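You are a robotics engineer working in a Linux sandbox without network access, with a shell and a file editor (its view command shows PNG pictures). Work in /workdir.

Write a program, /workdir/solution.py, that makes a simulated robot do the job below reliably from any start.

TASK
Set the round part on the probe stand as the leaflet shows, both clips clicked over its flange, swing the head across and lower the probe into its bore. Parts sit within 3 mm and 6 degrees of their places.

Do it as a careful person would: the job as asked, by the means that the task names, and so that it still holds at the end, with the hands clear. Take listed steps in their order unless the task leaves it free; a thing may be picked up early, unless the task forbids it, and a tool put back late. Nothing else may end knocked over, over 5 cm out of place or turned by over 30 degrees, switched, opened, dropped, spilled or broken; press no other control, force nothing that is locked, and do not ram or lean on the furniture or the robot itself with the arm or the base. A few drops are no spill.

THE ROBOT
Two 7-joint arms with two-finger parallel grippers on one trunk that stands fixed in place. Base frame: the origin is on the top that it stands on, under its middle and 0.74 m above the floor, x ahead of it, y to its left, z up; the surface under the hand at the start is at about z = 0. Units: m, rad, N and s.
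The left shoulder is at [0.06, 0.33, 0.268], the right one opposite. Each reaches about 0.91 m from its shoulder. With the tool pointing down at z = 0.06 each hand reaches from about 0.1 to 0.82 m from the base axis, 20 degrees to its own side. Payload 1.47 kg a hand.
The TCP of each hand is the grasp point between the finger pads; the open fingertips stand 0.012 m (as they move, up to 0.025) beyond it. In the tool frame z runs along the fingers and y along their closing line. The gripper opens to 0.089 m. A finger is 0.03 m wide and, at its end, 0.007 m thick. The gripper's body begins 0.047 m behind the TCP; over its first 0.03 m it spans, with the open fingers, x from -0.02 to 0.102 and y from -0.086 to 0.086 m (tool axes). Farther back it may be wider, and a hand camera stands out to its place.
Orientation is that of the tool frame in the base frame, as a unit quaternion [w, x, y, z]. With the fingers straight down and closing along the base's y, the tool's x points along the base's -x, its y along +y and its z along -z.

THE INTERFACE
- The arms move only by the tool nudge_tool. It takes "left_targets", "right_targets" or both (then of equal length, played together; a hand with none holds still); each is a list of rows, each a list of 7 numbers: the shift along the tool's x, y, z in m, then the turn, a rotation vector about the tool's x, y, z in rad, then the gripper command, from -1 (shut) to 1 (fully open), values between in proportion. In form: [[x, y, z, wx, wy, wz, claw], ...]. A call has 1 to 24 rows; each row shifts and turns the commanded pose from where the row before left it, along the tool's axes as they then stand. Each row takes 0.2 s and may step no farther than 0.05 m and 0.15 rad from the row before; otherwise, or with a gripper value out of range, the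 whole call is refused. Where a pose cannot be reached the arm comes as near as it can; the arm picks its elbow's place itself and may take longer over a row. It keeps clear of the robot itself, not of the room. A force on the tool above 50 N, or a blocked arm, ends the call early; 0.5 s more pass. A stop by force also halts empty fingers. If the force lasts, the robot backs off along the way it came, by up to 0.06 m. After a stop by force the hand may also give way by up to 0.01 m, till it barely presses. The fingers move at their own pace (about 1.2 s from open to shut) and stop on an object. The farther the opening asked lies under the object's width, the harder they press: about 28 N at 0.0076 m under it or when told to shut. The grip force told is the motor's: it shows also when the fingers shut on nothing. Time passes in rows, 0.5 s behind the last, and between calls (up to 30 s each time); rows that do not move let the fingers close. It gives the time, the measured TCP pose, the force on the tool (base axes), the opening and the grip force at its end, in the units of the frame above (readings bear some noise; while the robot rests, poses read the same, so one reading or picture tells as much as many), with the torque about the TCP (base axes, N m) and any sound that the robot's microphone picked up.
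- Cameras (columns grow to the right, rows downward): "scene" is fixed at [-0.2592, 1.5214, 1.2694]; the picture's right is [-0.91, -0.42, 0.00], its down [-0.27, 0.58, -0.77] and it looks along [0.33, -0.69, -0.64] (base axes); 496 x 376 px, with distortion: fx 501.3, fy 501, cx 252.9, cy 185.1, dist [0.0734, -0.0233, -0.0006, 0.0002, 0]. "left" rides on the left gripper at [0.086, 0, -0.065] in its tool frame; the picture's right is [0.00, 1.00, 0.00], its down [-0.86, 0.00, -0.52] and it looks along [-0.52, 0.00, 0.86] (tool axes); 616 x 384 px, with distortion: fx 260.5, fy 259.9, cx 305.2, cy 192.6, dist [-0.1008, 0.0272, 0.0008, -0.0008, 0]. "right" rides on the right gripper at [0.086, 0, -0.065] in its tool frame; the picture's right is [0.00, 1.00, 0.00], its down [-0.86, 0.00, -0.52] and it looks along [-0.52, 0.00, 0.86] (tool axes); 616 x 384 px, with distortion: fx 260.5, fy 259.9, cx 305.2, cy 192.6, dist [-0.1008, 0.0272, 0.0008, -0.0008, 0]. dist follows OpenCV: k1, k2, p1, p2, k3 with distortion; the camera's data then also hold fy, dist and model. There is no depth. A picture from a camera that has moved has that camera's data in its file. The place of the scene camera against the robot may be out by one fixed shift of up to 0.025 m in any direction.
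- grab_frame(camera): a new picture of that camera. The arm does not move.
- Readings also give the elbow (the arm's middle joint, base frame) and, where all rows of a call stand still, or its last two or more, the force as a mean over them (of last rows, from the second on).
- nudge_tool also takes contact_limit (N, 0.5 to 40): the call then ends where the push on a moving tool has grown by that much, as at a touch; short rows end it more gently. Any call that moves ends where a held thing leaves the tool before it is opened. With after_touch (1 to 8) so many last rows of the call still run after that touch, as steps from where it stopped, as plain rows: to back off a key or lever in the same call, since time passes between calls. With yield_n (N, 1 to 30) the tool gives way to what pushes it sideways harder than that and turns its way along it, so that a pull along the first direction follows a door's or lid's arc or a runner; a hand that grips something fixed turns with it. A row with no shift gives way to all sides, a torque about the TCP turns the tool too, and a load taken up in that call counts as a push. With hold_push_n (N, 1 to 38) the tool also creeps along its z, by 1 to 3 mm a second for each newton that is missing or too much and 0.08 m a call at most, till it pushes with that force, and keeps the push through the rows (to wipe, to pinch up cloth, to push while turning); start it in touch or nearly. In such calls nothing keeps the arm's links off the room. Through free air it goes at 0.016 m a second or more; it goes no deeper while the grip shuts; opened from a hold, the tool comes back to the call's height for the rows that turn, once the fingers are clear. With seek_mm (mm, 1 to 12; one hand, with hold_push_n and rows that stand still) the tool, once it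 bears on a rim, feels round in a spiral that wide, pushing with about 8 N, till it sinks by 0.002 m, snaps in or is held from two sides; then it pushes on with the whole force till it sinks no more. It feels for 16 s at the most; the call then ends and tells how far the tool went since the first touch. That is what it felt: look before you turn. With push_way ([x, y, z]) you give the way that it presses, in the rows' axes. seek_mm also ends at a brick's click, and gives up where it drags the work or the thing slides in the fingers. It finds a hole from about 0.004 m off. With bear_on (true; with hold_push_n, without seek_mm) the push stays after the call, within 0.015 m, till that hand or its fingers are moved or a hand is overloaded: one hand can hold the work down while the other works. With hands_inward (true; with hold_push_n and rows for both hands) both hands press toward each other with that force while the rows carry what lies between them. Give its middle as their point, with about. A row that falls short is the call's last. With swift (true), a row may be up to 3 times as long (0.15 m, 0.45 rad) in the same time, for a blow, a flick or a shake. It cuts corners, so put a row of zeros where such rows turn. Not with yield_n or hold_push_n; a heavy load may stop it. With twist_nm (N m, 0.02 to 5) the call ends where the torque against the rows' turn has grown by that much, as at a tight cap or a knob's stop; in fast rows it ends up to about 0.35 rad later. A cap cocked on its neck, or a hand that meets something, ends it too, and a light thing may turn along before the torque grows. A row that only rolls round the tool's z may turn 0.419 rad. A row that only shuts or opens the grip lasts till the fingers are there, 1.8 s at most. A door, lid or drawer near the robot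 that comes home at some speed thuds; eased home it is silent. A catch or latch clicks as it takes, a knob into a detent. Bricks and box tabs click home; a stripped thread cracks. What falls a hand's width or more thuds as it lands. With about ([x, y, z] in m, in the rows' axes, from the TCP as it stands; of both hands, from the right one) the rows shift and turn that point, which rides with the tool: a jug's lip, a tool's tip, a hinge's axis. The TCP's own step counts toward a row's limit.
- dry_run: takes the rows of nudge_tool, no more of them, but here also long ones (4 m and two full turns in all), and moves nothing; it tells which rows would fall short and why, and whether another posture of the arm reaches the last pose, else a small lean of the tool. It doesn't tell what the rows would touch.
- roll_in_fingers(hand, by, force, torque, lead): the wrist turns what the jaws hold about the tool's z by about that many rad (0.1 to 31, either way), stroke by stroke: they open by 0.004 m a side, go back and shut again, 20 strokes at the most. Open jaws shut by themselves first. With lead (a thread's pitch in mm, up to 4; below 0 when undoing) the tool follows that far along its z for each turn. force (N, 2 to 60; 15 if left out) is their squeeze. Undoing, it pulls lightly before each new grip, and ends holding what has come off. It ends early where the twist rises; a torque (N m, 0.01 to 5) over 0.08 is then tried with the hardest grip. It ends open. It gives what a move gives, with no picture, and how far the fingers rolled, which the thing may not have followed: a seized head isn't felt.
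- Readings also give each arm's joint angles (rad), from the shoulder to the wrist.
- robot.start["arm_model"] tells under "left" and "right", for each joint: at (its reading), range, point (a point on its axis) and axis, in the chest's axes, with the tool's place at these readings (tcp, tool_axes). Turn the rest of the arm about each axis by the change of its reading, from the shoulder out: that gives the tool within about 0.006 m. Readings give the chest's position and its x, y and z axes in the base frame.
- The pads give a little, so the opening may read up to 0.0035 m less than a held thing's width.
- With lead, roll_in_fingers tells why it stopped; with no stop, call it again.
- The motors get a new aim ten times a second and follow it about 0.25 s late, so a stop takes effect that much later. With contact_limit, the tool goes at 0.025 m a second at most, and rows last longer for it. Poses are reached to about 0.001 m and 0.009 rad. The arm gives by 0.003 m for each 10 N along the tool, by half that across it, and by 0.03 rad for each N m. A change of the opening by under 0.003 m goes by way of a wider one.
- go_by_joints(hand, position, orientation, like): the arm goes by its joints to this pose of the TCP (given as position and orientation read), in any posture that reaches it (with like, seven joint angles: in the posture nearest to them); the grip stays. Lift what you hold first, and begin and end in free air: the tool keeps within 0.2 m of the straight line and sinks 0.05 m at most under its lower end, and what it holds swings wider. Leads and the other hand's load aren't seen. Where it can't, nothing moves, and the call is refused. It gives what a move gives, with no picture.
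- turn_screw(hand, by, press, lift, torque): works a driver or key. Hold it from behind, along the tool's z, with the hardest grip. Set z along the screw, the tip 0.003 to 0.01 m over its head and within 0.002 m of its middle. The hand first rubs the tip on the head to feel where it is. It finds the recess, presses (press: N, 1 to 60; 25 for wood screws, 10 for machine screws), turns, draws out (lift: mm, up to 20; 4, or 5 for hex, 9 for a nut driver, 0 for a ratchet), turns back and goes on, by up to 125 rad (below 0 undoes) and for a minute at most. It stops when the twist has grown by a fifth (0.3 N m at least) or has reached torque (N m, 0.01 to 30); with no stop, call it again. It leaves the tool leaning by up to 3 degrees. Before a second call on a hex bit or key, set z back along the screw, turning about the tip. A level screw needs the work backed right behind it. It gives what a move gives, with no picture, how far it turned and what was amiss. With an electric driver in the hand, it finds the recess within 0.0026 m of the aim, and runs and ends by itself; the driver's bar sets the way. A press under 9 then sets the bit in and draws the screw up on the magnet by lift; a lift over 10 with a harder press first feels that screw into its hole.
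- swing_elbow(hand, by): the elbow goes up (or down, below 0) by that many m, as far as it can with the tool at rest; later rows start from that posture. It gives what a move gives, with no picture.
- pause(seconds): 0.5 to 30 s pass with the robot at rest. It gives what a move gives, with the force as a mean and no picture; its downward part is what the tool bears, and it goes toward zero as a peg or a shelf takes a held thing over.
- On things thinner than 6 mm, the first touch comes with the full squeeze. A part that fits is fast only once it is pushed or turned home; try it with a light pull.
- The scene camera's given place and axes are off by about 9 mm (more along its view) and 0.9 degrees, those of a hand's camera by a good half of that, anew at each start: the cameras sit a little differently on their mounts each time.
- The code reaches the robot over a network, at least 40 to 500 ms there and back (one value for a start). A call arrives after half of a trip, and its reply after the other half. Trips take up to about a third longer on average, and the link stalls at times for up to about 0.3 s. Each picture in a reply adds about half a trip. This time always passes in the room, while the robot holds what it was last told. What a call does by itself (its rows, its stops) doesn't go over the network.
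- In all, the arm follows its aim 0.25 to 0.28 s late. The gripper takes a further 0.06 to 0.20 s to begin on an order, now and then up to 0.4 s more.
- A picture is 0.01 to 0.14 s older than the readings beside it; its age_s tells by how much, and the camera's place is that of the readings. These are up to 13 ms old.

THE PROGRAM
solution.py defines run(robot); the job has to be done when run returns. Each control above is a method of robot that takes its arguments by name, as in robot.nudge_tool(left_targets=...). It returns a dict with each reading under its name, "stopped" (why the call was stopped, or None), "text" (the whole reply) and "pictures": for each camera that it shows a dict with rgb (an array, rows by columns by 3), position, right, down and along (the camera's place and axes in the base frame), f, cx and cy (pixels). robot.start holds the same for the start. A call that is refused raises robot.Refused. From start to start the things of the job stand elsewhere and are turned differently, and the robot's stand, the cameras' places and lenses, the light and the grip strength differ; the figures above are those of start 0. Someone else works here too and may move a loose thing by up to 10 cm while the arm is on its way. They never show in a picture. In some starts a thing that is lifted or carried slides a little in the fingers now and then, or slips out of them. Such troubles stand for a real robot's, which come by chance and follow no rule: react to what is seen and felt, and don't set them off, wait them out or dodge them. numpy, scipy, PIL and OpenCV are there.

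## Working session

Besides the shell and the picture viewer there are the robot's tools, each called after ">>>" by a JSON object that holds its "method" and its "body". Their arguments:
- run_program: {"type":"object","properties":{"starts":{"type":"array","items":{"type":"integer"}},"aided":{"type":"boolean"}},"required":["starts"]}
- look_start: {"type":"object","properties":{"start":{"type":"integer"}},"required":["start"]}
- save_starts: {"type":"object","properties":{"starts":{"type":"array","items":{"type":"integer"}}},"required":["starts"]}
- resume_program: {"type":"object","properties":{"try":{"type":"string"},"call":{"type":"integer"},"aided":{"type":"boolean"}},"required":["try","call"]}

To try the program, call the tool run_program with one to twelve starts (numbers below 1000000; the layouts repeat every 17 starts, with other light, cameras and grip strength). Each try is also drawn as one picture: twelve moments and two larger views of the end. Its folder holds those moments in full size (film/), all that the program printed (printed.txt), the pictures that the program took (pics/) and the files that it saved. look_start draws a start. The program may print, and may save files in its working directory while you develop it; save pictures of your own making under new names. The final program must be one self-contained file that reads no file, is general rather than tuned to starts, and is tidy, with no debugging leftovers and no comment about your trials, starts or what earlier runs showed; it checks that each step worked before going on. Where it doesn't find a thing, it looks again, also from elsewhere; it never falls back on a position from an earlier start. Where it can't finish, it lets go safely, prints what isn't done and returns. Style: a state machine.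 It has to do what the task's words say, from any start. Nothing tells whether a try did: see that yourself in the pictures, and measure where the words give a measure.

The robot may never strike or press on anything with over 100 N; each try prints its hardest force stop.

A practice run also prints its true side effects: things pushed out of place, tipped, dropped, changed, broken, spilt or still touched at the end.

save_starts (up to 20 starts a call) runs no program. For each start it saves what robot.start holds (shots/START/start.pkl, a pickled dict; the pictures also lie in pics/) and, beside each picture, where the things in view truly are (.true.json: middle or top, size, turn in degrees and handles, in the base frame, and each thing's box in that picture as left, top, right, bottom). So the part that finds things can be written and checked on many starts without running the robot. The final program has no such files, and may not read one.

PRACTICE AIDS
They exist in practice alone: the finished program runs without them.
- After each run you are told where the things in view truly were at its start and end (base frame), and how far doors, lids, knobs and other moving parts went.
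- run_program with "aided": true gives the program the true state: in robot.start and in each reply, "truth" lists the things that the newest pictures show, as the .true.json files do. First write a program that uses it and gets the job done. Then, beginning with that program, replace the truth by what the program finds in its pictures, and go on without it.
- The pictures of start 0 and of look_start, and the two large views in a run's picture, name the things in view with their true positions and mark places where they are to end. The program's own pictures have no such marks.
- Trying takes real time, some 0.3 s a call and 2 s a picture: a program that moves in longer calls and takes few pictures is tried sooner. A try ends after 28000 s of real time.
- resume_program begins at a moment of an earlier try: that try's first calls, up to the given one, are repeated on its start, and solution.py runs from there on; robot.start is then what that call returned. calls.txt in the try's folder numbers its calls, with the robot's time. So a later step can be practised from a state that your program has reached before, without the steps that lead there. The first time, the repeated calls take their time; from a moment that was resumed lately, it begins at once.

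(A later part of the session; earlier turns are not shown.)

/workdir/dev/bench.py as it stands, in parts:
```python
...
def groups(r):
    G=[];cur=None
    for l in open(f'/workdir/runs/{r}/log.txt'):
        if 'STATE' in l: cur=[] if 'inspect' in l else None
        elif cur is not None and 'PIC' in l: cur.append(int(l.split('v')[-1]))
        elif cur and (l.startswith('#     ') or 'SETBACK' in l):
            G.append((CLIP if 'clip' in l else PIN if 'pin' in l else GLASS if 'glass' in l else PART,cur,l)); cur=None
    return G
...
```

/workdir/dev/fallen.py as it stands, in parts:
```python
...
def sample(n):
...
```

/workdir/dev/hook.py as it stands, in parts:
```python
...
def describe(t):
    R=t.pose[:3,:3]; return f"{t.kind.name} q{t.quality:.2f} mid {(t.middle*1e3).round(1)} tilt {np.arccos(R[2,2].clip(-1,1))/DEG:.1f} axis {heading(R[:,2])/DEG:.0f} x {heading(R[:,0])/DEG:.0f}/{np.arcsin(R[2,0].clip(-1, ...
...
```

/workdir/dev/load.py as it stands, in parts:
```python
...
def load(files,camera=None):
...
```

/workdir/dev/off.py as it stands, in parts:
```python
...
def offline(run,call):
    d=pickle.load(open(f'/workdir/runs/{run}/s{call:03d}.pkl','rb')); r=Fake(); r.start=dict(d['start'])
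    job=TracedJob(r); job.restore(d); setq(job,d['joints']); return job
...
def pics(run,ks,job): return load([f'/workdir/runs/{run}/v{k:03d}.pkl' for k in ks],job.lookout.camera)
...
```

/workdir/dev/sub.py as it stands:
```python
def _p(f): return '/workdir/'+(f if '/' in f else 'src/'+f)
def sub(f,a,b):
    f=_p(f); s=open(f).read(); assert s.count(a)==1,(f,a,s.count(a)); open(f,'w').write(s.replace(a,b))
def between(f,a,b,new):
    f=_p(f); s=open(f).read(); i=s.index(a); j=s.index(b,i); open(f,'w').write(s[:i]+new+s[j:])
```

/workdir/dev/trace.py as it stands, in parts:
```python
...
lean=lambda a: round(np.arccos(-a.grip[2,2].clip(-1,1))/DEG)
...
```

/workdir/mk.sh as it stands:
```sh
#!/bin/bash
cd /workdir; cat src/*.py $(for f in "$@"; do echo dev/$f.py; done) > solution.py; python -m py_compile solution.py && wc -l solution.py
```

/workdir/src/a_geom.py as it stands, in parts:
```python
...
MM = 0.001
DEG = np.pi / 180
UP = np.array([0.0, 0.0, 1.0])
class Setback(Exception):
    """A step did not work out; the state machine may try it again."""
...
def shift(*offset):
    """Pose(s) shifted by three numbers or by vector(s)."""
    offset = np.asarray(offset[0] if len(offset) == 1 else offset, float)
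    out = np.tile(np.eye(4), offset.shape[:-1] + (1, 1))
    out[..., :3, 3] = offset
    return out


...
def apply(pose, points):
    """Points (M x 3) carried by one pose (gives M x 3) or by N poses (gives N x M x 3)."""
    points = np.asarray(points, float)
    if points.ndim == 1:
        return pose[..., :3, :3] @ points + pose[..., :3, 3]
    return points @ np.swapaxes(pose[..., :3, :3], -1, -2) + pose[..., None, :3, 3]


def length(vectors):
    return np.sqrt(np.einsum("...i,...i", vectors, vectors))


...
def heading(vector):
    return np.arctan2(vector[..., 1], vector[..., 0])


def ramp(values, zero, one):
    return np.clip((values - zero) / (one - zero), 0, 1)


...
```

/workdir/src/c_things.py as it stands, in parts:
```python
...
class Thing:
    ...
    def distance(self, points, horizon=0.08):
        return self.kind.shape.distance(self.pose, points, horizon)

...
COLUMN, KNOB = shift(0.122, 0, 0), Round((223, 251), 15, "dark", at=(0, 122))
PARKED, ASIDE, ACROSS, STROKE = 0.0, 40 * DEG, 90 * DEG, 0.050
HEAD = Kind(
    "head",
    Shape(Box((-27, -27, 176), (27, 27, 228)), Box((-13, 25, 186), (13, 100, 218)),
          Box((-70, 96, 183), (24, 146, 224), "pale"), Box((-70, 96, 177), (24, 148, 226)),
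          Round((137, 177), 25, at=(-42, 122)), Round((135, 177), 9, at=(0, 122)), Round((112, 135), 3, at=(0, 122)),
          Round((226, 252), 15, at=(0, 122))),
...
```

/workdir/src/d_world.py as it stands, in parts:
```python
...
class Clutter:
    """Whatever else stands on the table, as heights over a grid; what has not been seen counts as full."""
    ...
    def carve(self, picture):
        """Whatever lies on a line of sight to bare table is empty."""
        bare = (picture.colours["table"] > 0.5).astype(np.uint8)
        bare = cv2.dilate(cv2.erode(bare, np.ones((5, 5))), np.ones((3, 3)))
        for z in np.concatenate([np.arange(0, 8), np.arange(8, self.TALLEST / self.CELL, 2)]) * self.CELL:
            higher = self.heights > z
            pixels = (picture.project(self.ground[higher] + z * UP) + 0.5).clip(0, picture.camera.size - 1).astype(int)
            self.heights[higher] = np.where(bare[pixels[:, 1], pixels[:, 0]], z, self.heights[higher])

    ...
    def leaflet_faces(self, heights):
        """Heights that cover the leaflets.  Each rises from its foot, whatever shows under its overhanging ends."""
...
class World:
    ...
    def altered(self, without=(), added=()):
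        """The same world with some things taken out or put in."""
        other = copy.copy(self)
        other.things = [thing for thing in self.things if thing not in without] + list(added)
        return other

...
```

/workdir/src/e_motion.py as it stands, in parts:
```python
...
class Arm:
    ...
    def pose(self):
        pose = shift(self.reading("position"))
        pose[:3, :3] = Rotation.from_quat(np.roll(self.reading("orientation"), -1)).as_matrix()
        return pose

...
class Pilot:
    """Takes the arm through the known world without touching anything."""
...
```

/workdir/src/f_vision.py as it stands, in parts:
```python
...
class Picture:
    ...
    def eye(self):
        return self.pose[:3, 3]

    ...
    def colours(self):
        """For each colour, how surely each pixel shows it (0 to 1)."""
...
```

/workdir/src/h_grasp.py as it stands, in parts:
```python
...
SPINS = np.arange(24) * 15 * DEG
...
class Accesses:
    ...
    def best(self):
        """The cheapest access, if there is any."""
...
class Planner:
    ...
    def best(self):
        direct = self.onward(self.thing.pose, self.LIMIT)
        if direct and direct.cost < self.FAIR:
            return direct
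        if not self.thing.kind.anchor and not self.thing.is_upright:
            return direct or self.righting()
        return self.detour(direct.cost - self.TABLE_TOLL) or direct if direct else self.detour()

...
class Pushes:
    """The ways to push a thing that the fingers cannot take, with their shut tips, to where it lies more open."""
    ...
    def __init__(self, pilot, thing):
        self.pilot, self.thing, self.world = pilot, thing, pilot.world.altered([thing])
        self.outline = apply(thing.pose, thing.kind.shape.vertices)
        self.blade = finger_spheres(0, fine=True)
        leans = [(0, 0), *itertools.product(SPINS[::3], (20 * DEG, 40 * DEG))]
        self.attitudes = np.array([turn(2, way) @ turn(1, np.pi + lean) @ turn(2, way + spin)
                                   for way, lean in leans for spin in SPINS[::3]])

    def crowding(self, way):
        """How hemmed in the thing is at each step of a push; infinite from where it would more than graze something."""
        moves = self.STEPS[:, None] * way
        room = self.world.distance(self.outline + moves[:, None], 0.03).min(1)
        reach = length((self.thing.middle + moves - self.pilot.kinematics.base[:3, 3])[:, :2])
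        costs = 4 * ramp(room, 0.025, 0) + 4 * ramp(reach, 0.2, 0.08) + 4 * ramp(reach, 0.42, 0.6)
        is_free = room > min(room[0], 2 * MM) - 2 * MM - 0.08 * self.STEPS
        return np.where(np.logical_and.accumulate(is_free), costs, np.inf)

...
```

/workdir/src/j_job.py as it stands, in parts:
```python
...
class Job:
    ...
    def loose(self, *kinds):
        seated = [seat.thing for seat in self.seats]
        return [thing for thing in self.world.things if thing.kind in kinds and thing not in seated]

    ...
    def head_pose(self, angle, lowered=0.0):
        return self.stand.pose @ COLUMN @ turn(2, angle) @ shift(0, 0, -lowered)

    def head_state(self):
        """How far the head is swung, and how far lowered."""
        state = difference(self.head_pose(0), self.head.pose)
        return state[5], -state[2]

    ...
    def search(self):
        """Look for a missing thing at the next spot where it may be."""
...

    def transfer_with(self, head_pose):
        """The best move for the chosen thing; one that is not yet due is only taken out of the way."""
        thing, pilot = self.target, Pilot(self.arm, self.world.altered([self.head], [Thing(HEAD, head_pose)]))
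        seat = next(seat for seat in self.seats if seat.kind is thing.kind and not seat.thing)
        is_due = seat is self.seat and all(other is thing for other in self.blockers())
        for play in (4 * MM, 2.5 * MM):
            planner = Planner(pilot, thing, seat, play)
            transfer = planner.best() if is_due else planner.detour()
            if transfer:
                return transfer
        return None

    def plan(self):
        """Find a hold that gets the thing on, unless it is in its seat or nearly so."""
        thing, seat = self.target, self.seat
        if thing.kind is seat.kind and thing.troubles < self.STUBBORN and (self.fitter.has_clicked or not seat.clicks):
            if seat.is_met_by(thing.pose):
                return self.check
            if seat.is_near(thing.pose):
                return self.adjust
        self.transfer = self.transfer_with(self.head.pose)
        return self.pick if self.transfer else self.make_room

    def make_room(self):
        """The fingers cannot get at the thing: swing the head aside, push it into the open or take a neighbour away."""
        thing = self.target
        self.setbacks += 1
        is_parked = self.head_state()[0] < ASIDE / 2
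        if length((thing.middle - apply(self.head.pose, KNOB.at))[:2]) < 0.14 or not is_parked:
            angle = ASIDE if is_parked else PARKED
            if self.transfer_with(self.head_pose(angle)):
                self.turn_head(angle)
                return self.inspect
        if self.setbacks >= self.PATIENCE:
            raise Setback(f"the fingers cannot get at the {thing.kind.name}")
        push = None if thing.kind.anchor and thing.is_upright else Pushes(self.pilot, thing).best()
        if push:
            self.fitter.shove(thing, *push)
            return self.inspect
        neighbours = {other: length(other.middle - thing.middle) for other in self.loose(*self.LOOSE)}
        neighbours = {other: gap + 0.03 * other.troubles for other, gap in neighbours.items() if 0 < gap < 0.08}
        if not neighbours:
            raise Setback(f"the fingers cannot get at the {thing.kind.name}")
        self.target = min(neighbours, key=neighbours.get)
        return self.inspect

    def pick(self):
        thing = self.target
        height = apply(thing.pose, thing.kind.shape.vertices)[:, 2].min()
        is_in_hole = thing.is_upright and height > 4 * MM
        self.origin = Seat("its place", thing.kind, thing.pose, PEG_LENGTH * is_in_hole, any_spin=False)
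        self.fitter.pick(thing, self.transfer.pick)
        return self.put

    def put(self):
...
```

View /workdir/pics/a.png

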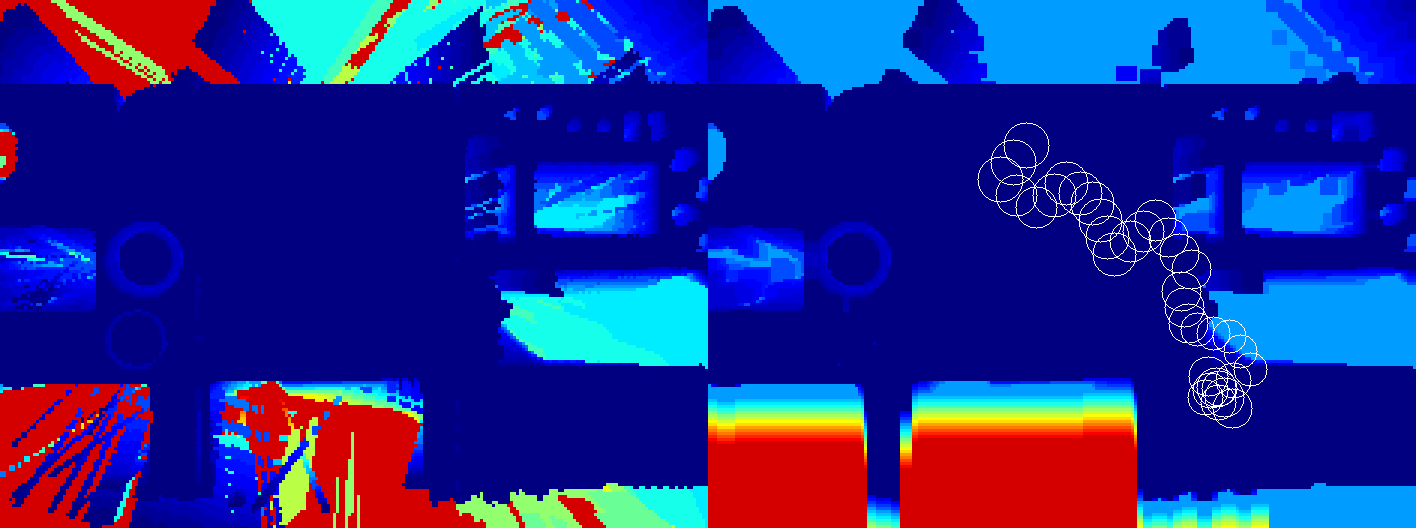

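```bash
cd /workdir; export OMP_NUM_THREADS=1; sed -n 1,125p src/f_vision.py; cat > t2.py <<'EOF'
exec(open('/workdir/dev/off.py').read())
C=Clutter()
for run in sorted(glob.glob('runs/04[125]_*')):
    out=[]; 
    for f in sorted(glob.glob(run+'/s[0-9]*.pkl'),key=lambda f:int(f.split('/s')[-1][:-4])):
        d=pickle.load(open(f,'rb')); y0=d['things'][0][1][1,3]; H=d['heights']
        faces=C.leaflet_faces(ndimage.grey_closing(np.where(H > 0.015, H, ndimage.grey_opening(H, (3, 3))),(5,5)))
        at=lambda x,y: faces[int((x+.24)/.006),int((y+.3)/.006)]>0.2
        code=''.join('P' if at(0.46,y0+0.467+dy) else '.' for dy in (-0.15,-0.1,0))+''.join('L' if at(0.68,y0-0.633+dy) else '.' for dy in (0.15,0.1))
        if not out or out[-1][1]!=code: out.append((int(f.split('/s')[-1][:-4]),code))
    print(run[5:],round(y0,2),out)
EOF
python t2.py
```

```text
# ---------------------------------------------------------------- seeing

class Camera:
    """A hand camera: its lens, how it truly sits on its mount, and how the table looks to it."""

    def __init__(self, data):
        self.focal, self.centre = np.array([data["f"], data["fy"]]), np.array([data["cx"], data["cy"]])
        self.distortion = np.array(data["dist"])
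        self.size = np.array(data["rgb"].shape[1::-1])
        self.correction = np.eye(4)
        self.gains, self.table_green = np.ones(3), 0.055
        coarse = np.indices(self.size // 4).T * 4 + 1.5
        flat = cv2.undistortPoints(((coarse - self.centre) / self.focal).reshape(-1, 1, 2), np.eye(3), self.distortion)
        rays = np.dstack([flat.reshape(coarse.shape), np.ones(coarse.shape[:2])])
        self.rays = rays / length(rays)[..., None]

    def project(self, points):
        """Pixels of points in the camera's own axes."""
        depth = np.maximum(points[..., 2], 1e-3)
        x, y = (points[..., 0] / depth).clip(-3, 3), (points[..., 1] / depth).clip(-3, 3)
        k1, k2, p1, p2, k3 = self.distortion
        square = x * x + y * y
        scale = np.where(points[..., 2] > 1e-3, 1 + square * (k1 + square * (k2 + square * k3)), 1e3)
        bent = [x * scale + 2 * p1 * x * y + p2 * (square + 2 * x * x),
                y * scale + 2 * p2 * x * y + p1 * (square + 2 * y * y)]
        return np.stack(bent, -1) * self.focal + self.centre

    def learn_table(self, pictures):
        """Take the greenest of the common colours for the table, and balance the colours on it."""
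        rgb = np.vstack([cv2.GaussianBlur(p.rgb, (0, 0), 1.5)[::3, ::3].reshape(-1, 3) for p in pictures])
        red, green, blue = np.log(rgb[(rgb.min(1) > 40) & (rgb.max(1) < 245)]).T
        tint = np.stack([green - (red + blue) / 2, red - blue], 1)
        counts, greens, warmths = np.histogram2d(*tint.T, (np.arange(-0.2, 0.3, 0.004), np.arange(-0.6, 0.6, 0.008)))
        counts = ndimage.gaussian_filter(counts, 2)
        peaks = np.argwhere((counts == ndimage.maximum_filter(counts, 7)) & (counts > 0.25 * counts.max()))
        peak = np.array([greens[peaks[-1, 0]], warmths[peaks[-1, 1]]])
        greenness, warmth = np.median(tint[(np.abs(tint - peak) < (0.02, 0.05)).all(1)], 0)
        self.gains = np.exp([-warmth / 2, -greenness, warmth / 2]).astype(np.float32)
        self.table_green = float(np.clip(greenness - np.median(tint[tint[:, 0] < greenness - 0.03, 0]), 0.04, 0.08))


class Picture:
    """A picture with the camera's place; what the robot's own spheres cover counts as unseen."""

    def __init__(self, camera, data, blockers):
        self.camera, self.rgb = camera, data["rgb"].astype(np.float32)
        self.stated = shift(data["position"])
        self.stated[:3, :3] = Rotation.from_matrix([data["right"], data["down"], data["along"]]).inv().as_matrix()
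        centres = apply(inverse(self.pose), blockers[:, :3])
        tangents = np.sqrt(np.maximum(np.square(centres).sum(1) - np.square(blockers[:, 3] + 2 * MM), 1e-6))
        self.open = ~(camera.rays @ centres.T > tangents).any(2)
        self.open[[0, -1]] = self.open[:, [0, -1]] = False

    @property
    def pose(self):
        return self.stated @ self.camera.correction

    @property
    def eye(self):
        return self.pose[:3, 3]

    def project(self, points):
        return self.camera.project(apply(inverse(self.pose), points))

    def shows(self, pixels):
        column, row = np.moveaxis((pixels.clip(0, self.camera.size - 1) / 4).astype(int), -1, 0)
        return self.open[row, column]

    @cached_property
    def channels(self):
        """Brightness (1 on the table), greenness (0 on grey things, 1 on the table), warmth and redness."""
        rgb = cv2.GaussianBlur(self.rgb, (0, 0), 0.6) * self.camera.gains
        red, green, blue = np.moveaxis(rgb, -1, 0)
        bright = (red + green + blue) / 3 + 3
        greenness = cv2.GaussianBlur(green - (red + blue) / 2, (0, 0), 1.0) / self.camera.table_green + bright
        is_table = (np.abs(greenness / bright - 1) < 0.4) & (np.abs(red - blue) < 0.06 * bright) & (bright > 50)
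        level = np.percentile(bright[is_table], 60) if is_table.mean() > 0.02 else np.float32(125)
        return bright / level, greenness / level, ((red + green) / 2 - blue) / level, (red - green) / level

    @cached_property
    def colours(self):
        """For each colour, how surely each pixel shows it (0 to 1)."""
        bright, green, warm, red = self.channels
        green, warm, red = green / bright, warm / (bright + 0.1), red / (bright + 0.1)
        plain = ramp(np.abs(warm), 0.3, 0.15)
        dark_line = ramp(bright / cv2.morphologyEx(bright, cv2.MORPH_CLOSE, np.ones((7, 7))), 0.88, 0.74)
        table = (ramp(green, 0.3, 0.7) * ramp(np.abs(warm), 0.2, 0.1) * ramp(bright, 0.3, 0.45) * ramp(bright, 1.6, 1.4)
                 * (1 - dark_line))
        grey = plain * ramp(green, 0.8, 0.4)
        dark, pale = ramp(bright, 0.95, 0.65) * (1 - table) * plain, grey * ramp(bright, 0.6, 1.0)
        maps = {"table": table, "other": 1 - table, "dark": dark, "light": ramp(bright, 0.4, 0.8),
                "pale": pale, "dull": 1 - pale, "slate": grey * ramp(warm, 0.02, -0.03) * ramp(bright, 0.4, 0.6),
                "glass": ramp(green, 0.4, 1.2) * plain,
                "pit": ramp(bright / cv2.medianBlur(cv2.blur(bright, (15, 15)), 3), 0.95, 0.6),
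                "brass": ramp(warm, 0.12, 0.5) * ramp(red - 0.7 * warm, 0.12, 0),
                "red": ramp(red, 0.12, 0.55) * ramp(red - warm, -0.1, 0.1)}
        shown = np.kron(self.open, np.ones((4, 4), bool))
        return {name: np.where(shown, image, 0.3).astype(np.float16) for name, image in maps.items()}

    def colour_at(self, colour, points):
        pixels = (self.project(points) + 0.5).clip(0, self.camera.size - 1).astype(int)
        return self.colours[colour][pixels[..., 1], pixels[..., 0]].astype(np.float32)

    @cached_property
    def contrasts(self):
        """For each colour, an image that drops at the edge of a patch of that colour."""
        bright, green, warm, red = self.channels
        return {"brass": warm, "red": red, "steel": -0.4 * green, "pale": bright - 0.3 * green,
                "light": bright, "dark": -bright}

    def outline(self, kind, pose):
        """Points along the thing's silhouette and marks: colour, points in its frame, pixels, outward normals, size."""
        height = apply(inverse(pose), self.eye)[2]
        pieces = [piece for piece in kind.shape.pieces if piece.colour]
        marks = [m for m in kind.marks if height > m.heights[0]]
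        if kind.underside and height < 0:
            pieces, marks = [], list(kind.underside)
        hulls = []
        for piece in pieces + marks:
            pixels = self.project(apply(pose, piece.vertices))
            order = cv2.convexHull(pixels.astype(np.float32), returnPoints=False).ravel()
            sides = np.roll(pixels[order], -1, 0) - pixels[order]
            hulls.append((piece, order, pixels[order], sides[:, ::-1] * [1, -1] / (length(sides)[:, None] + 1e-9)))
041_start102 0.52 [(34, 'PPPLL')]
041_start103 0.32 [(50, 'PPPLL')]
041_start104 0.32 [(43, 'PPPLL')]
041_start105 0.42 [(45, 'PPPLL')]
041_start106 0.52 [(34, 'PPPLL')]
041_start107 0.32 [(43, 'PPPLL')]
041_start108 0.37 [(42, 'PPPLL')]
041_start109 0.52 [(36, 'PPPLL')]
041_start110 0.62 [(36, 'PPPLL')]
041_start111 0.52 [(36, 'PPPLL')]
041_start112 0.52 [(36, 'PPPLL')]
041_start113 0.52 [(33, 'PPPLL')]
042_start114 0.42 [(40, 'PPPLL'), (95, '...LL')]
042_start115 0.52 [(35, 'PPPLL')]
042_start116 0.32 [(45, 'PPPLL')]
042_start117 0.52 [(35, 'PPPLL')]
042_start118 0.42 [(42, 'PPPLL')]
042_start119 0.52 [(35, 'PPPLL')]
042_start120 0.32 [(48, 'PPPLL')]
042_start121 0.32 [(44, 'PPPLL')]
042_start122 0.42 [(42, 'PPPLL')]
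042_start123 0.52 [(35, 'PPPLL')]
042_start124 0.32 [(45, 'PPPLL')]
042_start125 0.37 [(45, 'PPPLL')]
045_start103 0.32 [(44, 'PPPLL')]
045_start106 0.52 [(35, 'PPPLL')]
045_start110 0.62 [(36, 'PPPLL')]
045_start114 0.42 [(40, 'PPPLL'), (95, '...LL')]
045_start117 0.52 [(36, 'PPPLL')]
045_start122 0.42 [(42, 'PPPLL')]
```

```bash
cd /workdir; export OMP_NUM_THREADS=1; cat > t2.py <<'EOF'
exec(open('/workdir/dev/off.py').read())
run='045_start114'; job=offline(run,40); C=job.world.clutter
reg=(slice(int((0.36+.24)/.006),int((0.47+.24)/.006)),slice(int((0.75+.3)/.006),int((1.0+.3)/.006)))
for k in range(10,22):
    p=pics(run,[k],job)[0]; before=np.median(C.heights[reg]); C.carve(p); after=np.median(C.heights[reg])
    print(k,(p.eye*1e3).round(),p.pose[:3,2].round(2),before,after)
    if after<before-0.03:
        t=p.colours['table'].astype(np.float32); cv2.imwrite('pics/a.png',np.hstack([p.rgb[:,:,::-1],np.dstack([t*255]*3)]).astype(np.uint8))
EOF
python t2.py
```

```text
10 [256. 599. 153.] [-0.33 -0.57 -0.76] 0.276 0.276
11 [262. 455. 154.] [-0.33  0.57 -0.76] 0.276 0.276
12 [135. 521. 154.] [ 0.65  0.   -0.76] 0.276 0.276
13 [249. 613. 145.] [-0.21 -0.49 -0.85] 0.276 0.276
14 [249. 613. 101.] [-0.21 -0.49 -0.85] 0.276 0.276
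15 [259. 508. 184.] [-0.   -0.53 -0.85] 0.276 0.276
16 [201. 470. 189.] [ 0.46 -0.46 -0.76] 0.276 0.276
17 [259. 328. 186.] [ 0.    0.33 -0.94] 0.276 0.276
18 [318. 475. 188.] [-0.46 -0.46 -0.76] 0.276 0.276
19 [ 57. 207. 166.] [ 0.65 -0.   -0.76] 0.276 0.276
20 [221. 134. 146.] [-0.56  0.56 -0.61] 0.276 0.276
21 [115. 102. 146.] [ 0.2   0.77 -0.61] 0.276 0.12
```

View /workdir/pics/a.png

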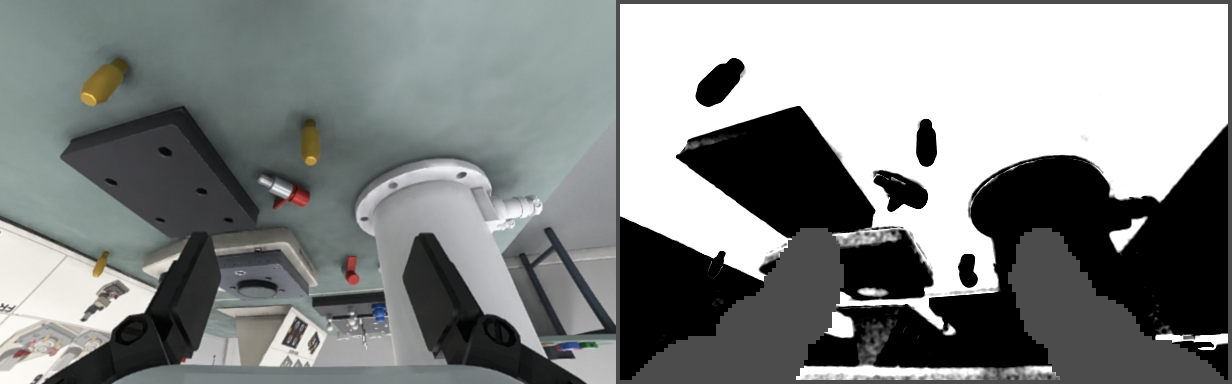

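```bash
cd /workdir; export OMP_NUM_THREADS=1; cat > t2.py <<'EOF'
exec(open('/workdir/dev/sub.py').read())
sub('d_world.py','''        """Whatever lies on a line of sight to bare table is empty."""''','''        """Whatever lies on a line of sight to bare table is empty; lines that run nearly level do not end on it."""''')
sub('d_world.py','''        for z in np.concatenate([np.arange(0, 8), np.arange(8, self.TALLEST / self.CELL, 2)]) * self.CELL:
            higher = self.heights > z
''','''        ceiling = picture.eye[2] - 0.2 * length((self.ground - picture.eye)[..., :2])
        for z in np.concatenate([np.arange(0, 8), np.arange(8, self.TALLEST / self.CELL, 2)]) * self.CELL:
            higher = np.minimum(self.heights, ceiling) > z
''')
sub('f_vision.py','''    """A picture with the camera's place; what the robot's own spheres cover counts as unseen."""
''','''    """A picture with the camera's place.  The robot's own spheres and, at the bottom, its gripper hide some of it."""
''')
sub('f_vision.py','''        self.open[[0, -1]] = self.open[:, [0, -1]] = False''','''        self.open[0] = self.open[-10:] = self.open[:, [0, -1]] = False''')
EOF
python t2.py; cat > t2.py <<'EOF'
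exec(open('/workdir/dev/off.py').read())
tiles=[]
for run in sorted(glob.glob('runs/04[12]_*')):
    d=pickle.load(open(run+'/v008.pkl','rb'))['pic']; im=cv2.imdecode(d['rgb'],1)[320:,208:408].copy(); im[24,::4]=(0,0,255); tiles.append(im)
cv2.imwrite('pics/a.png',np.vstack([np.hstack(tiles[i:i+6]) for i in range(0,24,6)]))
EOF
python t2.py; cat > t.py <<'EOF'
exec(open('/workdir/dev/fallen.py').read().split("if __name__")[0])
for run,c in (('045_start114',393),('045_start114',526),('045_start106',671),('045_start110',934)):
    job=offline(run,c); t=job.target; print(run,c,describe(t))
    for ang in (0,40,75):
        t0=time.process_time(); tr=job.transfer_with(job.head_pose(ang*DEG)); job.head.pose=job.head_pose(ang*DEG); p=Pushes(job.pilot,t).best()
        print('  ',ang,tr and (round(tr.cost,1),tr.pick.width,lean(tr.pick)),p and ((p[1]*1e3).round(),lean(p[0])),round(time.process_time()-t0),flush=True)
EOF
python t.py
```

```text
045_start114 393 centring pin q0.80 mid [336.6 444.4  26.4] tilt 86.6 axis -138 x -49/-14
   0 None (array([ -7., -19.,   0.]), 20) 9
   40 None (array([ -7., -19.,   0.]), 40) 9
   75 None (array([ -0., -20.,   0.]), 20) 8
045_start114 526 centring pin q0.75 mid [336.7 433.8  26.1] tilt 89.1 axis -148 x -56/62
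   0 None None 7
   40 None None 7
   75 None (array([ -0., -20.,   0.]), 40) 7
045_start106 671 centring pin q0.69 mid [353.5 551.2  27.9] tilt 91.3 axis 95 x -174/-47
   0 None None 8
   40 None (array([ -3., -20.,   0.]), 40) 9
   75 (np.float64(5.1), np.float64(0.012), 51) (array([ -7., -19.,   0.]), 40) 26
045_start110 934 clip q0.49 mid [324.  681.3  39.7] tilt 137.0 axis -38 x 83/-25
   0 None None 9
   40 None None 8
   75 None (array([ -2., -20.,   0.]), 20) 9
```

View /workdir/pics/a.png

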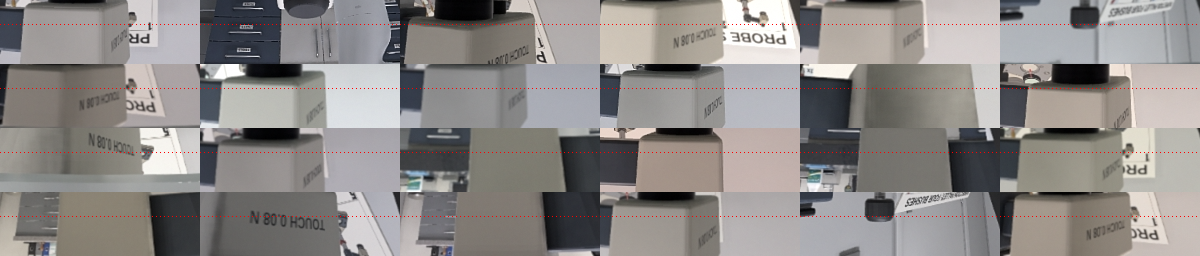

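```bash
cd /workdir; export OMP_NUM_THREADS=1; cat > t2.py <<'EOF'
exec(open('/workdir/dev/sub.py').read())
between('j_job.py','''    def transfer_with(self, head_pose):''','''        seat = next(seat for seat in self.seats if seat.kind is thing.kind''','''    def pilot_with(self, angle):
        """A pilot for the world as it would be with the head swung to an angle."""
        return Pilot(self.arm, self.world.altered([self.head], [Thing(HEAD, self.head_pose(angle))]))

    def transfer_by(self, pilot):
        """The best move for the chosen thing; one that is not yet due is only taken out of the way."""
        thing = self.target
''')
sub('j_job.py','self.transfer = self.transfer_with(self.head.pose)','self.transfer = self.transfer_by(self.pilot)')
between('j_job.py','''    def make_room(self):''','''    def pick(self):''','''    def make_room(self):
        """The fingers cannot get at the thing: see whether they can with the head elsewhere, or else can push it."""
        thing, now = self.target, self.head_state()[0]
        self.setbacks += 1
        if self.setbacks >= self.PATIENCE:
            raise Setback(f"the fingers cannot get at the {thing.kind.name}")
        may_hinder = now > ASIDE / 2 or length((thing.middle - self.head.middle)[:2]) < 0.16
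        angles = [angle for angle in (PARKED, ASIDE, FAR_ASIDE) if may_hinder and abs(angle - now) > 10 * DEG]
        for angle in angles:
            if self.transfer_by(self.pilot_with(angle)):
                self.turn_head(angle)
                return self.inspect
        for angle in () if thing.kind.anchor and thing.is_upright else (now, *angles):
            push = Pushes(self.pilot_with(angle), thing).best()
            if push:
                if angle != now:
                    self.turn_head(angle)
                self.fitter.shove(thing, *push)
                return self.inspect
        return self.clear_neighbour

    def clear_neighbour(self):
        """Go on with a thing that lies next to the one that the fingers cannot get at."""
        neighbours = {other: length(other.middle - self.target.middle) for other in self.loose(*self.LOOSE)}
        neighbours = {other: gap + 0.03 * other.troubles for other, gap in neighbours.items() if 0 < gap < 0.08}
        if not neighbours:
            raise Setback(f"the fingers cannot get at the {self.target.kind.name}")
        self.target = min(neighbours, key=neighbours.get)
        return self.inspect

''')
sub('c_things.py','PARKED, ASIDE, ACROSS, STROKE = 0.0, 40 * DEG, 90 * DEG, 0.050','PARKED, ASIDE, FAR_ASIDE, ACROSS, STROKE = 0.0, 40 * DEG, 70 * DEG, 90 * DEG, 0.050')
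sub('h_grasp.py','''        costs = 4 * ramp(room, 0.025, 0) + 4 * ramp(reach, 0.2, 0.08) + 4 * ramp(reach, 0.42, 0.6)
''','''        overhead = self.world.distance(self.thing.middle + moves + 0.12 * UP, 0.12)
        costs = 4 * (ramp(room, 0.025, 0) + ramp(overhead, 0.1, 0) + ramp(reach, 0.2, 0.08) + ramp(reach, 0.42, 0.6))
''')
sub('h_grasp.py','itertools.product(SPINS[::3], (20 * DEG, 40 * DEG))','itertools.product(SPINS[::3], (15 * DEG, 30 * DEG, 45 * DEG))')
sub('/workdir/dev/fallen.py','job.transfer_with(job.head_pose(ang*DEG))','job.transfer_by(job.pilot_with(ang*DEG))')
EOF
python t2.py; cat > t.py <<'EOF'
exec(open('/workdir/dev/fallen.py').read().split("if __name__")[0])
CASES=(('045_start114',393),('045_start114',526),('045_start106',671),('045_start110',934),('045_start122',406),('043_start114',554))
def story(job):
    t=job.target; out=[f'{t.kind.name[:4]} {(t.middle*1e3).round()} ax {heading(t.pose[:3,2])/DEG:.0f}']; t0=time.process_time()
    def turn_head(a): job.head.pose=job.head_pose(a); out.append(f'head {a/DEG:.0f}')
    def shove(t,a,m):
        t.pose=shift(m)@t.pose; out.append(f'push {(m[:2]*1e3).round()} l{lean(a)}')
        V=apply(t.pose,t.kind.shape.vertices)
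        if job.stand.distance(V*[1,1,0]+0.01*UP).min()>-2*MM: t.pose=shift(0,0,-V[:,2].min())@t.pose
    job.turn_head=turn_head; job.fitter.shove=shove; t.troubles=1; job.fitter.arm.last_sound=None
    try:
        for _ in range(6):
            if job.plan()==job.pick: out.append(f'OK {job.transfer.cost:.1f} w{job.transfer.pick.width*1e3:.0f}'); break
            if job.make_room()==job.clear_neighbour: job.clear_neighbour(); out.append('neighbour'); break
    except Setback: out.append('STUCK')
    return ' | '.join(out)+f' {time.process_time()-t0:.0f}s'
if __name__=='__main__':
  for n in map(int,sys.argv[1:]):
    if n<0: job=offline(*CASES[-n-1])
    else: job,t,gap=sample(n)
    print(n,story(job),flush=True)
EOF
(timeout 570 python t.py -1 -3 -5 60 64 92 172 176 244 5 41 289 > p1.txt 2>&1 &) ; timeout 570 python t.py -2 -4 65 75 93 107 115 141 193 219 221 > p2.txt 2>&1; sleep 5; cat p1.txt p2.txt
```

```text
-1 cent [337. 444.  26.] ax -138 | head 40 | push [ -5. -19.] l45 | head 0 | push [ 2. 20.] l45 | head 40 | push [ -3. -20.] l45 | push [ 0. 20.] l45 | push [ -3. -20.] l45 | push [ 0. 20.] l45 120s
-3 cent [353. 551.  28.] ax 95 | head 70 | OK 10.7 w12 55s
-5 roun [109. 431.  12.] ax -9 | OK 2.3 w37 2s
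60 cent [148. 343.   6.] ax -163 | push [ 17. -36.] l45 | OK 5.7 w12 14s
64 cent [228. 428.   6.] ax 30 | push [20.  3.] l15 | push [20.  2.] l15 | push [-110.    0.] l15 | OK 4.8 w12 37s
92 cent [196. 333.   6.] ax -73 | push [ -10. -120.] l15 | OK 2.4 w12 17s
172 cent [192. 308.   6.] ax 113 | push [  -0. -120.] l15 | OK 2.1 w12 18s
176 cent [106. 385.   6.] ax 124 | push [ 35. -20.] l45 | push [ 25. -54.] l45 | neighbour 22s
244 cent [306. 617.   6.] ax 81 | head 70 | OK 2.5 w12 33s
5 clip [194. 222.   7.] ax 138 | push [-30.  -3.] l15 | OK 3.6 w16 11s
41 cent [138. 360.   6.] ax -50 | push [ 26. -31.] l45 | OK 14.7 w12 11s
289 cent [504. 218.   6.] ax -101 | STUCK 6s
-2 cent [337. 434.  26.] ax -148 | head 40 | push [ -5. -19.] l45 | push [ 0. 20.] l45 | head 0 | push [ -2. -20.] l30 | push [ 0. 20.] l45 | head 70 | push [ -2. -20.] l30 | push [ -0. -20.] l45 127s
-4 clip [324. 681.  40.] ax -38 | push [ -5. -19.] l45 | head 70 | push [ 16. -11.] l45 | push [ -3. -20.] l30 | push [-11. -16.] l45 | head 0 | push [-3. 20.] l45 | STUCK 192s
65 cent [415. 256.   6.] ax 179 | push [-95. -55.] l15 | OK 0.8 w12 19s
75 clip [167. 325.   7.] ax 60 | push [  -0. -120.] l30 | OK 6.3 w16 11s
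93 clip [161. 298.   7.] ax 56 | STUCK 6s
107 clip [161. 333.   7.] ax 28 | push [ -21. -118.] l30 | OK 6.1 w16 12s
115 clip [147. 279.   7.] ax 42 | push [ -31. -116.] l30 | OK 8.6 w16 18s
141 clip [166. 295.   7.] ax 91 | STUCK 6s
193 cent [369. 240.   6.] ax 7 | push [-73. -34.] l15 | OK 5.1 w12 17s
219 clip [150. 324.   7.] ax 52 | push [ -21. -118.] l30 | OK 4.4 w16 15s
221 clip [190. 218.   7.] ax -44 | push [-29.  -8.] l30 | OK 4.9 w16 14sTraceback (most recent call last):
  File "/workdir/t2.py", line 48, in <module>
    sub('/workdir/dev/fallen.py','job.transfer_with(job.head_pose(ang*DEG))','job.transfer_by(job.pilot_with(ang*DEG))')
    ~~~^^^^^^^^^^^^^^^^^^^^^^^^^^^^^^^^^^^^^^^^^^^^^^^^^^^^^^^^^^^^^^^^^^^^^^^^^^^^^^^^^^^^^^^^^^^^^^^^^^^^^^^^^^^^^^^^^
  File "<string>", line 3, in sub
FileNotFoundError: [Errno 2] No such file or directory: '/workdir//workdir/dev/fallen.py'
```

```bash
cd /workdir; sed -i 's/job.transfer_with(job.head_pose(ang\*DEG))/job.transfer_by(job.pilot_with(ang*DEG))/' dev/fallen.py; python - <<'EOF'
import re,glob
for f in sorted(glob.glob('/workdir/runs/0[2-4]*/log.txt')):
    L=open(f).read().split('\n'); y0=None; plan=''; pos=[]; last=-99
    for i,l in enumerate(L):
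        m=re.search(r'stand \[\s*([\d.]+)\s+([\d.]+)',l)
        if m: y0=float(m.group(2))
        if l.startswith('# plan'): plan=l[7:30]
        if l.startswith('# STATE'): state=l.split()[2]
        if l.startswith('# DROP'): last=i
        m=re.search(r'-> \[\s*([-\d.]+)\s+([-\d.]+)\s+([-\d.]+)\s*\]',l)
        if m: pos.append([round(float(v)) for v in m.groups()])
        if l.startswith('# SETBACK') and re.search('left the|lost its',l) and i-last>6 and y0:
            nxt=next((x[2:60] for x in L[i:i+120] if re.match(r'#\s+(centring|clip|glass|round).* q0',x)),'')
            print(f.split('/')[3],state,plan,'| from',pos[-2],'to',pos[-1],'rel',pos[-1][0]-264,round(pos[-1][1]-y0),'|',l[10:32],'|',nxt.strip()[:50])
EOF
```

```text
026_start38 pick centring pin 1 [300. 51 | from [232, 614, 45] to [231, 614, 84] rel -33 97 | the hand is caught, or | 
026_start39 recover the glass insert [264.  | from [300, 270, 248] to [180, 248, 122] rel -84 -70 | the arm stopped on its | 
027_start43 put the glass insert [263.  | from [146, 626, 213] to [264, 514, 114] rel 0 -4 | the arm stopped on its | 
029_start39 put the left clip [264. 368 | from [239, 95, 113] to [400, 14, 312] rel 136 -304 | the arm stopped on its | glass insert q0.72 mid [264.1 318.1  42. ] tilt 0.
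029_start39 put the holder [240. 140.]  | from [193, 127, 126] to [193, 127, 126] rel -71 -191 | the arm stopped on its | glass insert q0.72 mid [264.1 318.1  42. ] tilt 0.
037_start66 pick centring pin 1 [300. 51 | from [187, 336, 44] to [187, 336, 86] rel -77 -183 | the hand is caught, or | centring pin q0.65 mid [443.1 218.8  18.9] tilt 14
037_start66 pick centring pin 3 [239. 49 | from [144, 461, 44] to [145, 462, 88] rel -119 -57 | the centring pin has l | centring pin q0.68 mid [146.4 464.4  18.5] tilt 0.
037_start66 search centring pin 3 [239. 49 | from [145, 462, 88] to [146, 463, 89] rel -118 -56 | the arm stopped on its | centring pin q0.68 mid [146.4 464.4  18.5] tilt 0.
037_start66 put the round part [264. 51 | from [462, 655, 181] to [455, 686, 312] rel 191 167 | the arm stopped on its | round part q0.84 mid [474.3 729.9  12. ] tilt 0.0 
037_start66 search the round part [264. 51 | from [455, 686, 312] to [455, 686, 312] rel 191 167 | the arm stopped on its | round part q0.84 mid [474.3 729.9  12. ] tilt 0.0 
038_start76 put the holder [240. 486.]  | from [153, 533, 116] to [153, 533, 116] rel -111 -85 | the arm stopped on its | clip q0.72 mid [155.9 505.2  16.5] tilt 87.6 axis 
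038_start76 put the right clip [265. 56 | from [262, 478, 121] to [262, 478, 121] rel -2 -140 | the arm stopped on its | clip q0.60 mid [274.4 444.9  30.2] tilt 49.9 axis 
038_start81 put the holder [226. 288.]  | from [147, 604, 91] to [147, 603, 91] rel -117 85 | the arm stopped on its | clip q0.73 mid [150.5 667.6   7.7] tilt 88.7 axis 
041_start103 pick the table [371.  12.] 2 | from [154, 72, 30] to [159, 68, 71] rel -105 -250 | the hand is caught, or | clip q0.66 mid [105.2 155.7   8.2] tilt 84.9 axis 
041_start104 pick the holder [305. 111.]  | from [372, 163, 29] to [372, 163, 74] rel 108 -156 | the hand is caught, or | clip q0.63 mid [400.2 160.5   7.8] tilt 89.6 axis 
042_start114 put centring pin 1 [298. 41 | from [256, 300, 89] to [256, 300, 89] rel -8 -118 | the arm stopped on its | centring pin q0.69 mid [235.4 139.4  18.5] tilt 0.
042_start117 pick the left clip [264. 568 | from [241, 289, 70] to [241, 289, 116] rel -23 -229 | the clip has left the  | clip q0.52 mid [148.6 592.7  16.7] tilt 88.9 axis 
042_start119 pick the holder [305. 370.]  | from [359, 225, 29] to [359, 225, 73] rel 95 -293 | the hand is caught, or | clip q0.70 mid [376.4 208.6   7.8] tilt 91.1 axis 
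042_start121 put centring pin 1 [299. 31 | from [163, 13, 105] to [173, 25, 103] rel -91 -293 | the arm stopped on its | centring pin q0.73 mid [174.8 -12.2   6. ] tilt 90
042_start121 pick centring pin 3 [238. 29 | from [237, 20, 28] to [237, 20, 73] rel -27 -298 | the hand is caught, or | centring pin q0.76 mid [227.7  28.1   6. ] tilt 90
045_start103 pick the table [373.  23.] 4 | from [245, 272, 69] to [249, 273, 105] rel -15 -45 | the hand is caught, or | centring pin q0.85 mid [242.5 280.   45.3] tilt 91
045_start103 pick centring pin 3 [238. 29 | from [354, 44, 28] to [355, 45, 74] rel 91 -273 | the hand is caught, or | centring pin q0.84 mid [373.   27.1   6. ] tilt 90
045_start103 put the table [381. 160.] 0 | from [378, 58, 102] to [379, 76, 95] rel 115 -242 | the arm stopped on its | centring pin q0.76 mid [378.8  55.9   6. ] tilt 90
045_start103 put the table [400. 111.] 1 | from [416, 171, 105] to [414, 170, 104] rel 150 -148 | the arm stopped on its | clip q0.68 mid [466.1 155.8  16.4] tilt 87.9 axis 
045_start117 pick the table [366. 199.] 5 | from [350, 662, 28] to [350, 661, 74] rel 86 143 | the hand is caught, or | centring pin q0.83 mid [292.2 674.1   6. ] tilt 90
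```

```bash
cd /workdir; export OMP_NUM_THREADS=1; cat > t2.py <<'EOF'
exec(open('/workdir/dev/sub.py').read())
between('h_grasp.py','''        costs = np.array([self.crowding(frame[:3, 0]) for frame in frames]) + 10 * self.STEPS''','''        while costs.min() < limit - 1.5:''','''        crowding = np.array([self.crowding(frame[:3, 0]) for frame in frames])
        costs = np.where((crowding < crowding[:, :1] - 0.1) & (self.STEPS > 0.015), crowding + 10 * self.STEPS, np.inf)
        best, limit = None, crowding[0, 0] + 5
''')
EOF
python t2.py; awk 'length>120{print FILENAME": "FNR": "length}' src/*.py; (timeout 400 python t.py -1 -3 60 64 92 172 176 244 5 41 > p1.txt 2>&1 &) ; timeout 400 python t.py -2 -4 65 75 107 115 193 219 221 > p2.txt 2>&1; sleep 20; cat p1.txt p2.txt; ./mk.sh hook trace
```

```text
-1 cent [337. 444.  26.] ax -138 | STUCK 26s
-3 cent [353. 551.  28.] ax 95 | head 70 | OK 10.7 w12 51s
60 cent [148. 343.   6.] ax -163 | push [ 17. -36.] l45 | OK 5.7 w12 14s
64 cent [228. 428.   6.] ax 30 | push [20.  0.] l15 | push [50. -4.] l15 | push [90. -8.] l0 | OK 1.0 w12 27s
92 cent [196. 333.   6.] ax -73 | push [ -10. -120.] l15 | OK 2.4 w12 19s
172 cent [192. 308.   6.] ax 113 | push [  -0. -120.] l15 | OK 2.1 w12 16s
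176 cent [106. 385.   6.] ax 124 | push [ 35. -20.] l45 | push [ 25. -54.] l45 | neighbour 19s
244 cent [306. 617.   6.] ax 81 | head 70 | OK 2.5 w12 35s
5 clip [194. 222.   7.] ax 138 | push [-30.  -3.] l15 | OK 3.6 w16 10s
41 cent [138. 360.   6.] ax -50 | push [ 26. -31.] l45 | OK 14.7 w12 10s
-2 cent [337. 434.  26.] ax -148 | head 40 | push [ -5. -19.] l45 | head 70 | push [ -0. -20.] l45 | STUCK 74s
-4 clip [324. 681.  40.] ax -38 | push [ -5. -19.] l45 | head 70 | push [ 16. -11.] l45 | head 40 | push [-14. -14.] l30 | STUCK 127s
65 cent [415. 256.   6.] ax 179 | push [-95. -55.] l15 | OK 0.8 w12 18s
75 clip [167. 325.   7.] ax 60 | push [  -0. -120.] l30 | OK 6.3 w16 12s
107 clip [161. 333.   7.] ax 28 | push [ -21. -118.] l30 | OK 6.1 w16 12s
115 clip [147. 279.   7.] ax 42 | push [ -31. -116.] l30 | OK 8.6 w16 16s
193 cent [369. 240.   6.] ax 7 | push [-73. -34.] l15 | OK 5.1 w12 17s
219 clip [150. 324.   7.] ax 52 | push [ -21. -118.] l30 | OK 4.4 w16 13s
221 clip [190. 218.   7.] ax -44 | push [-29.  -8.] l30 | OK 4.9 w16 14s
2423 solution.py
```

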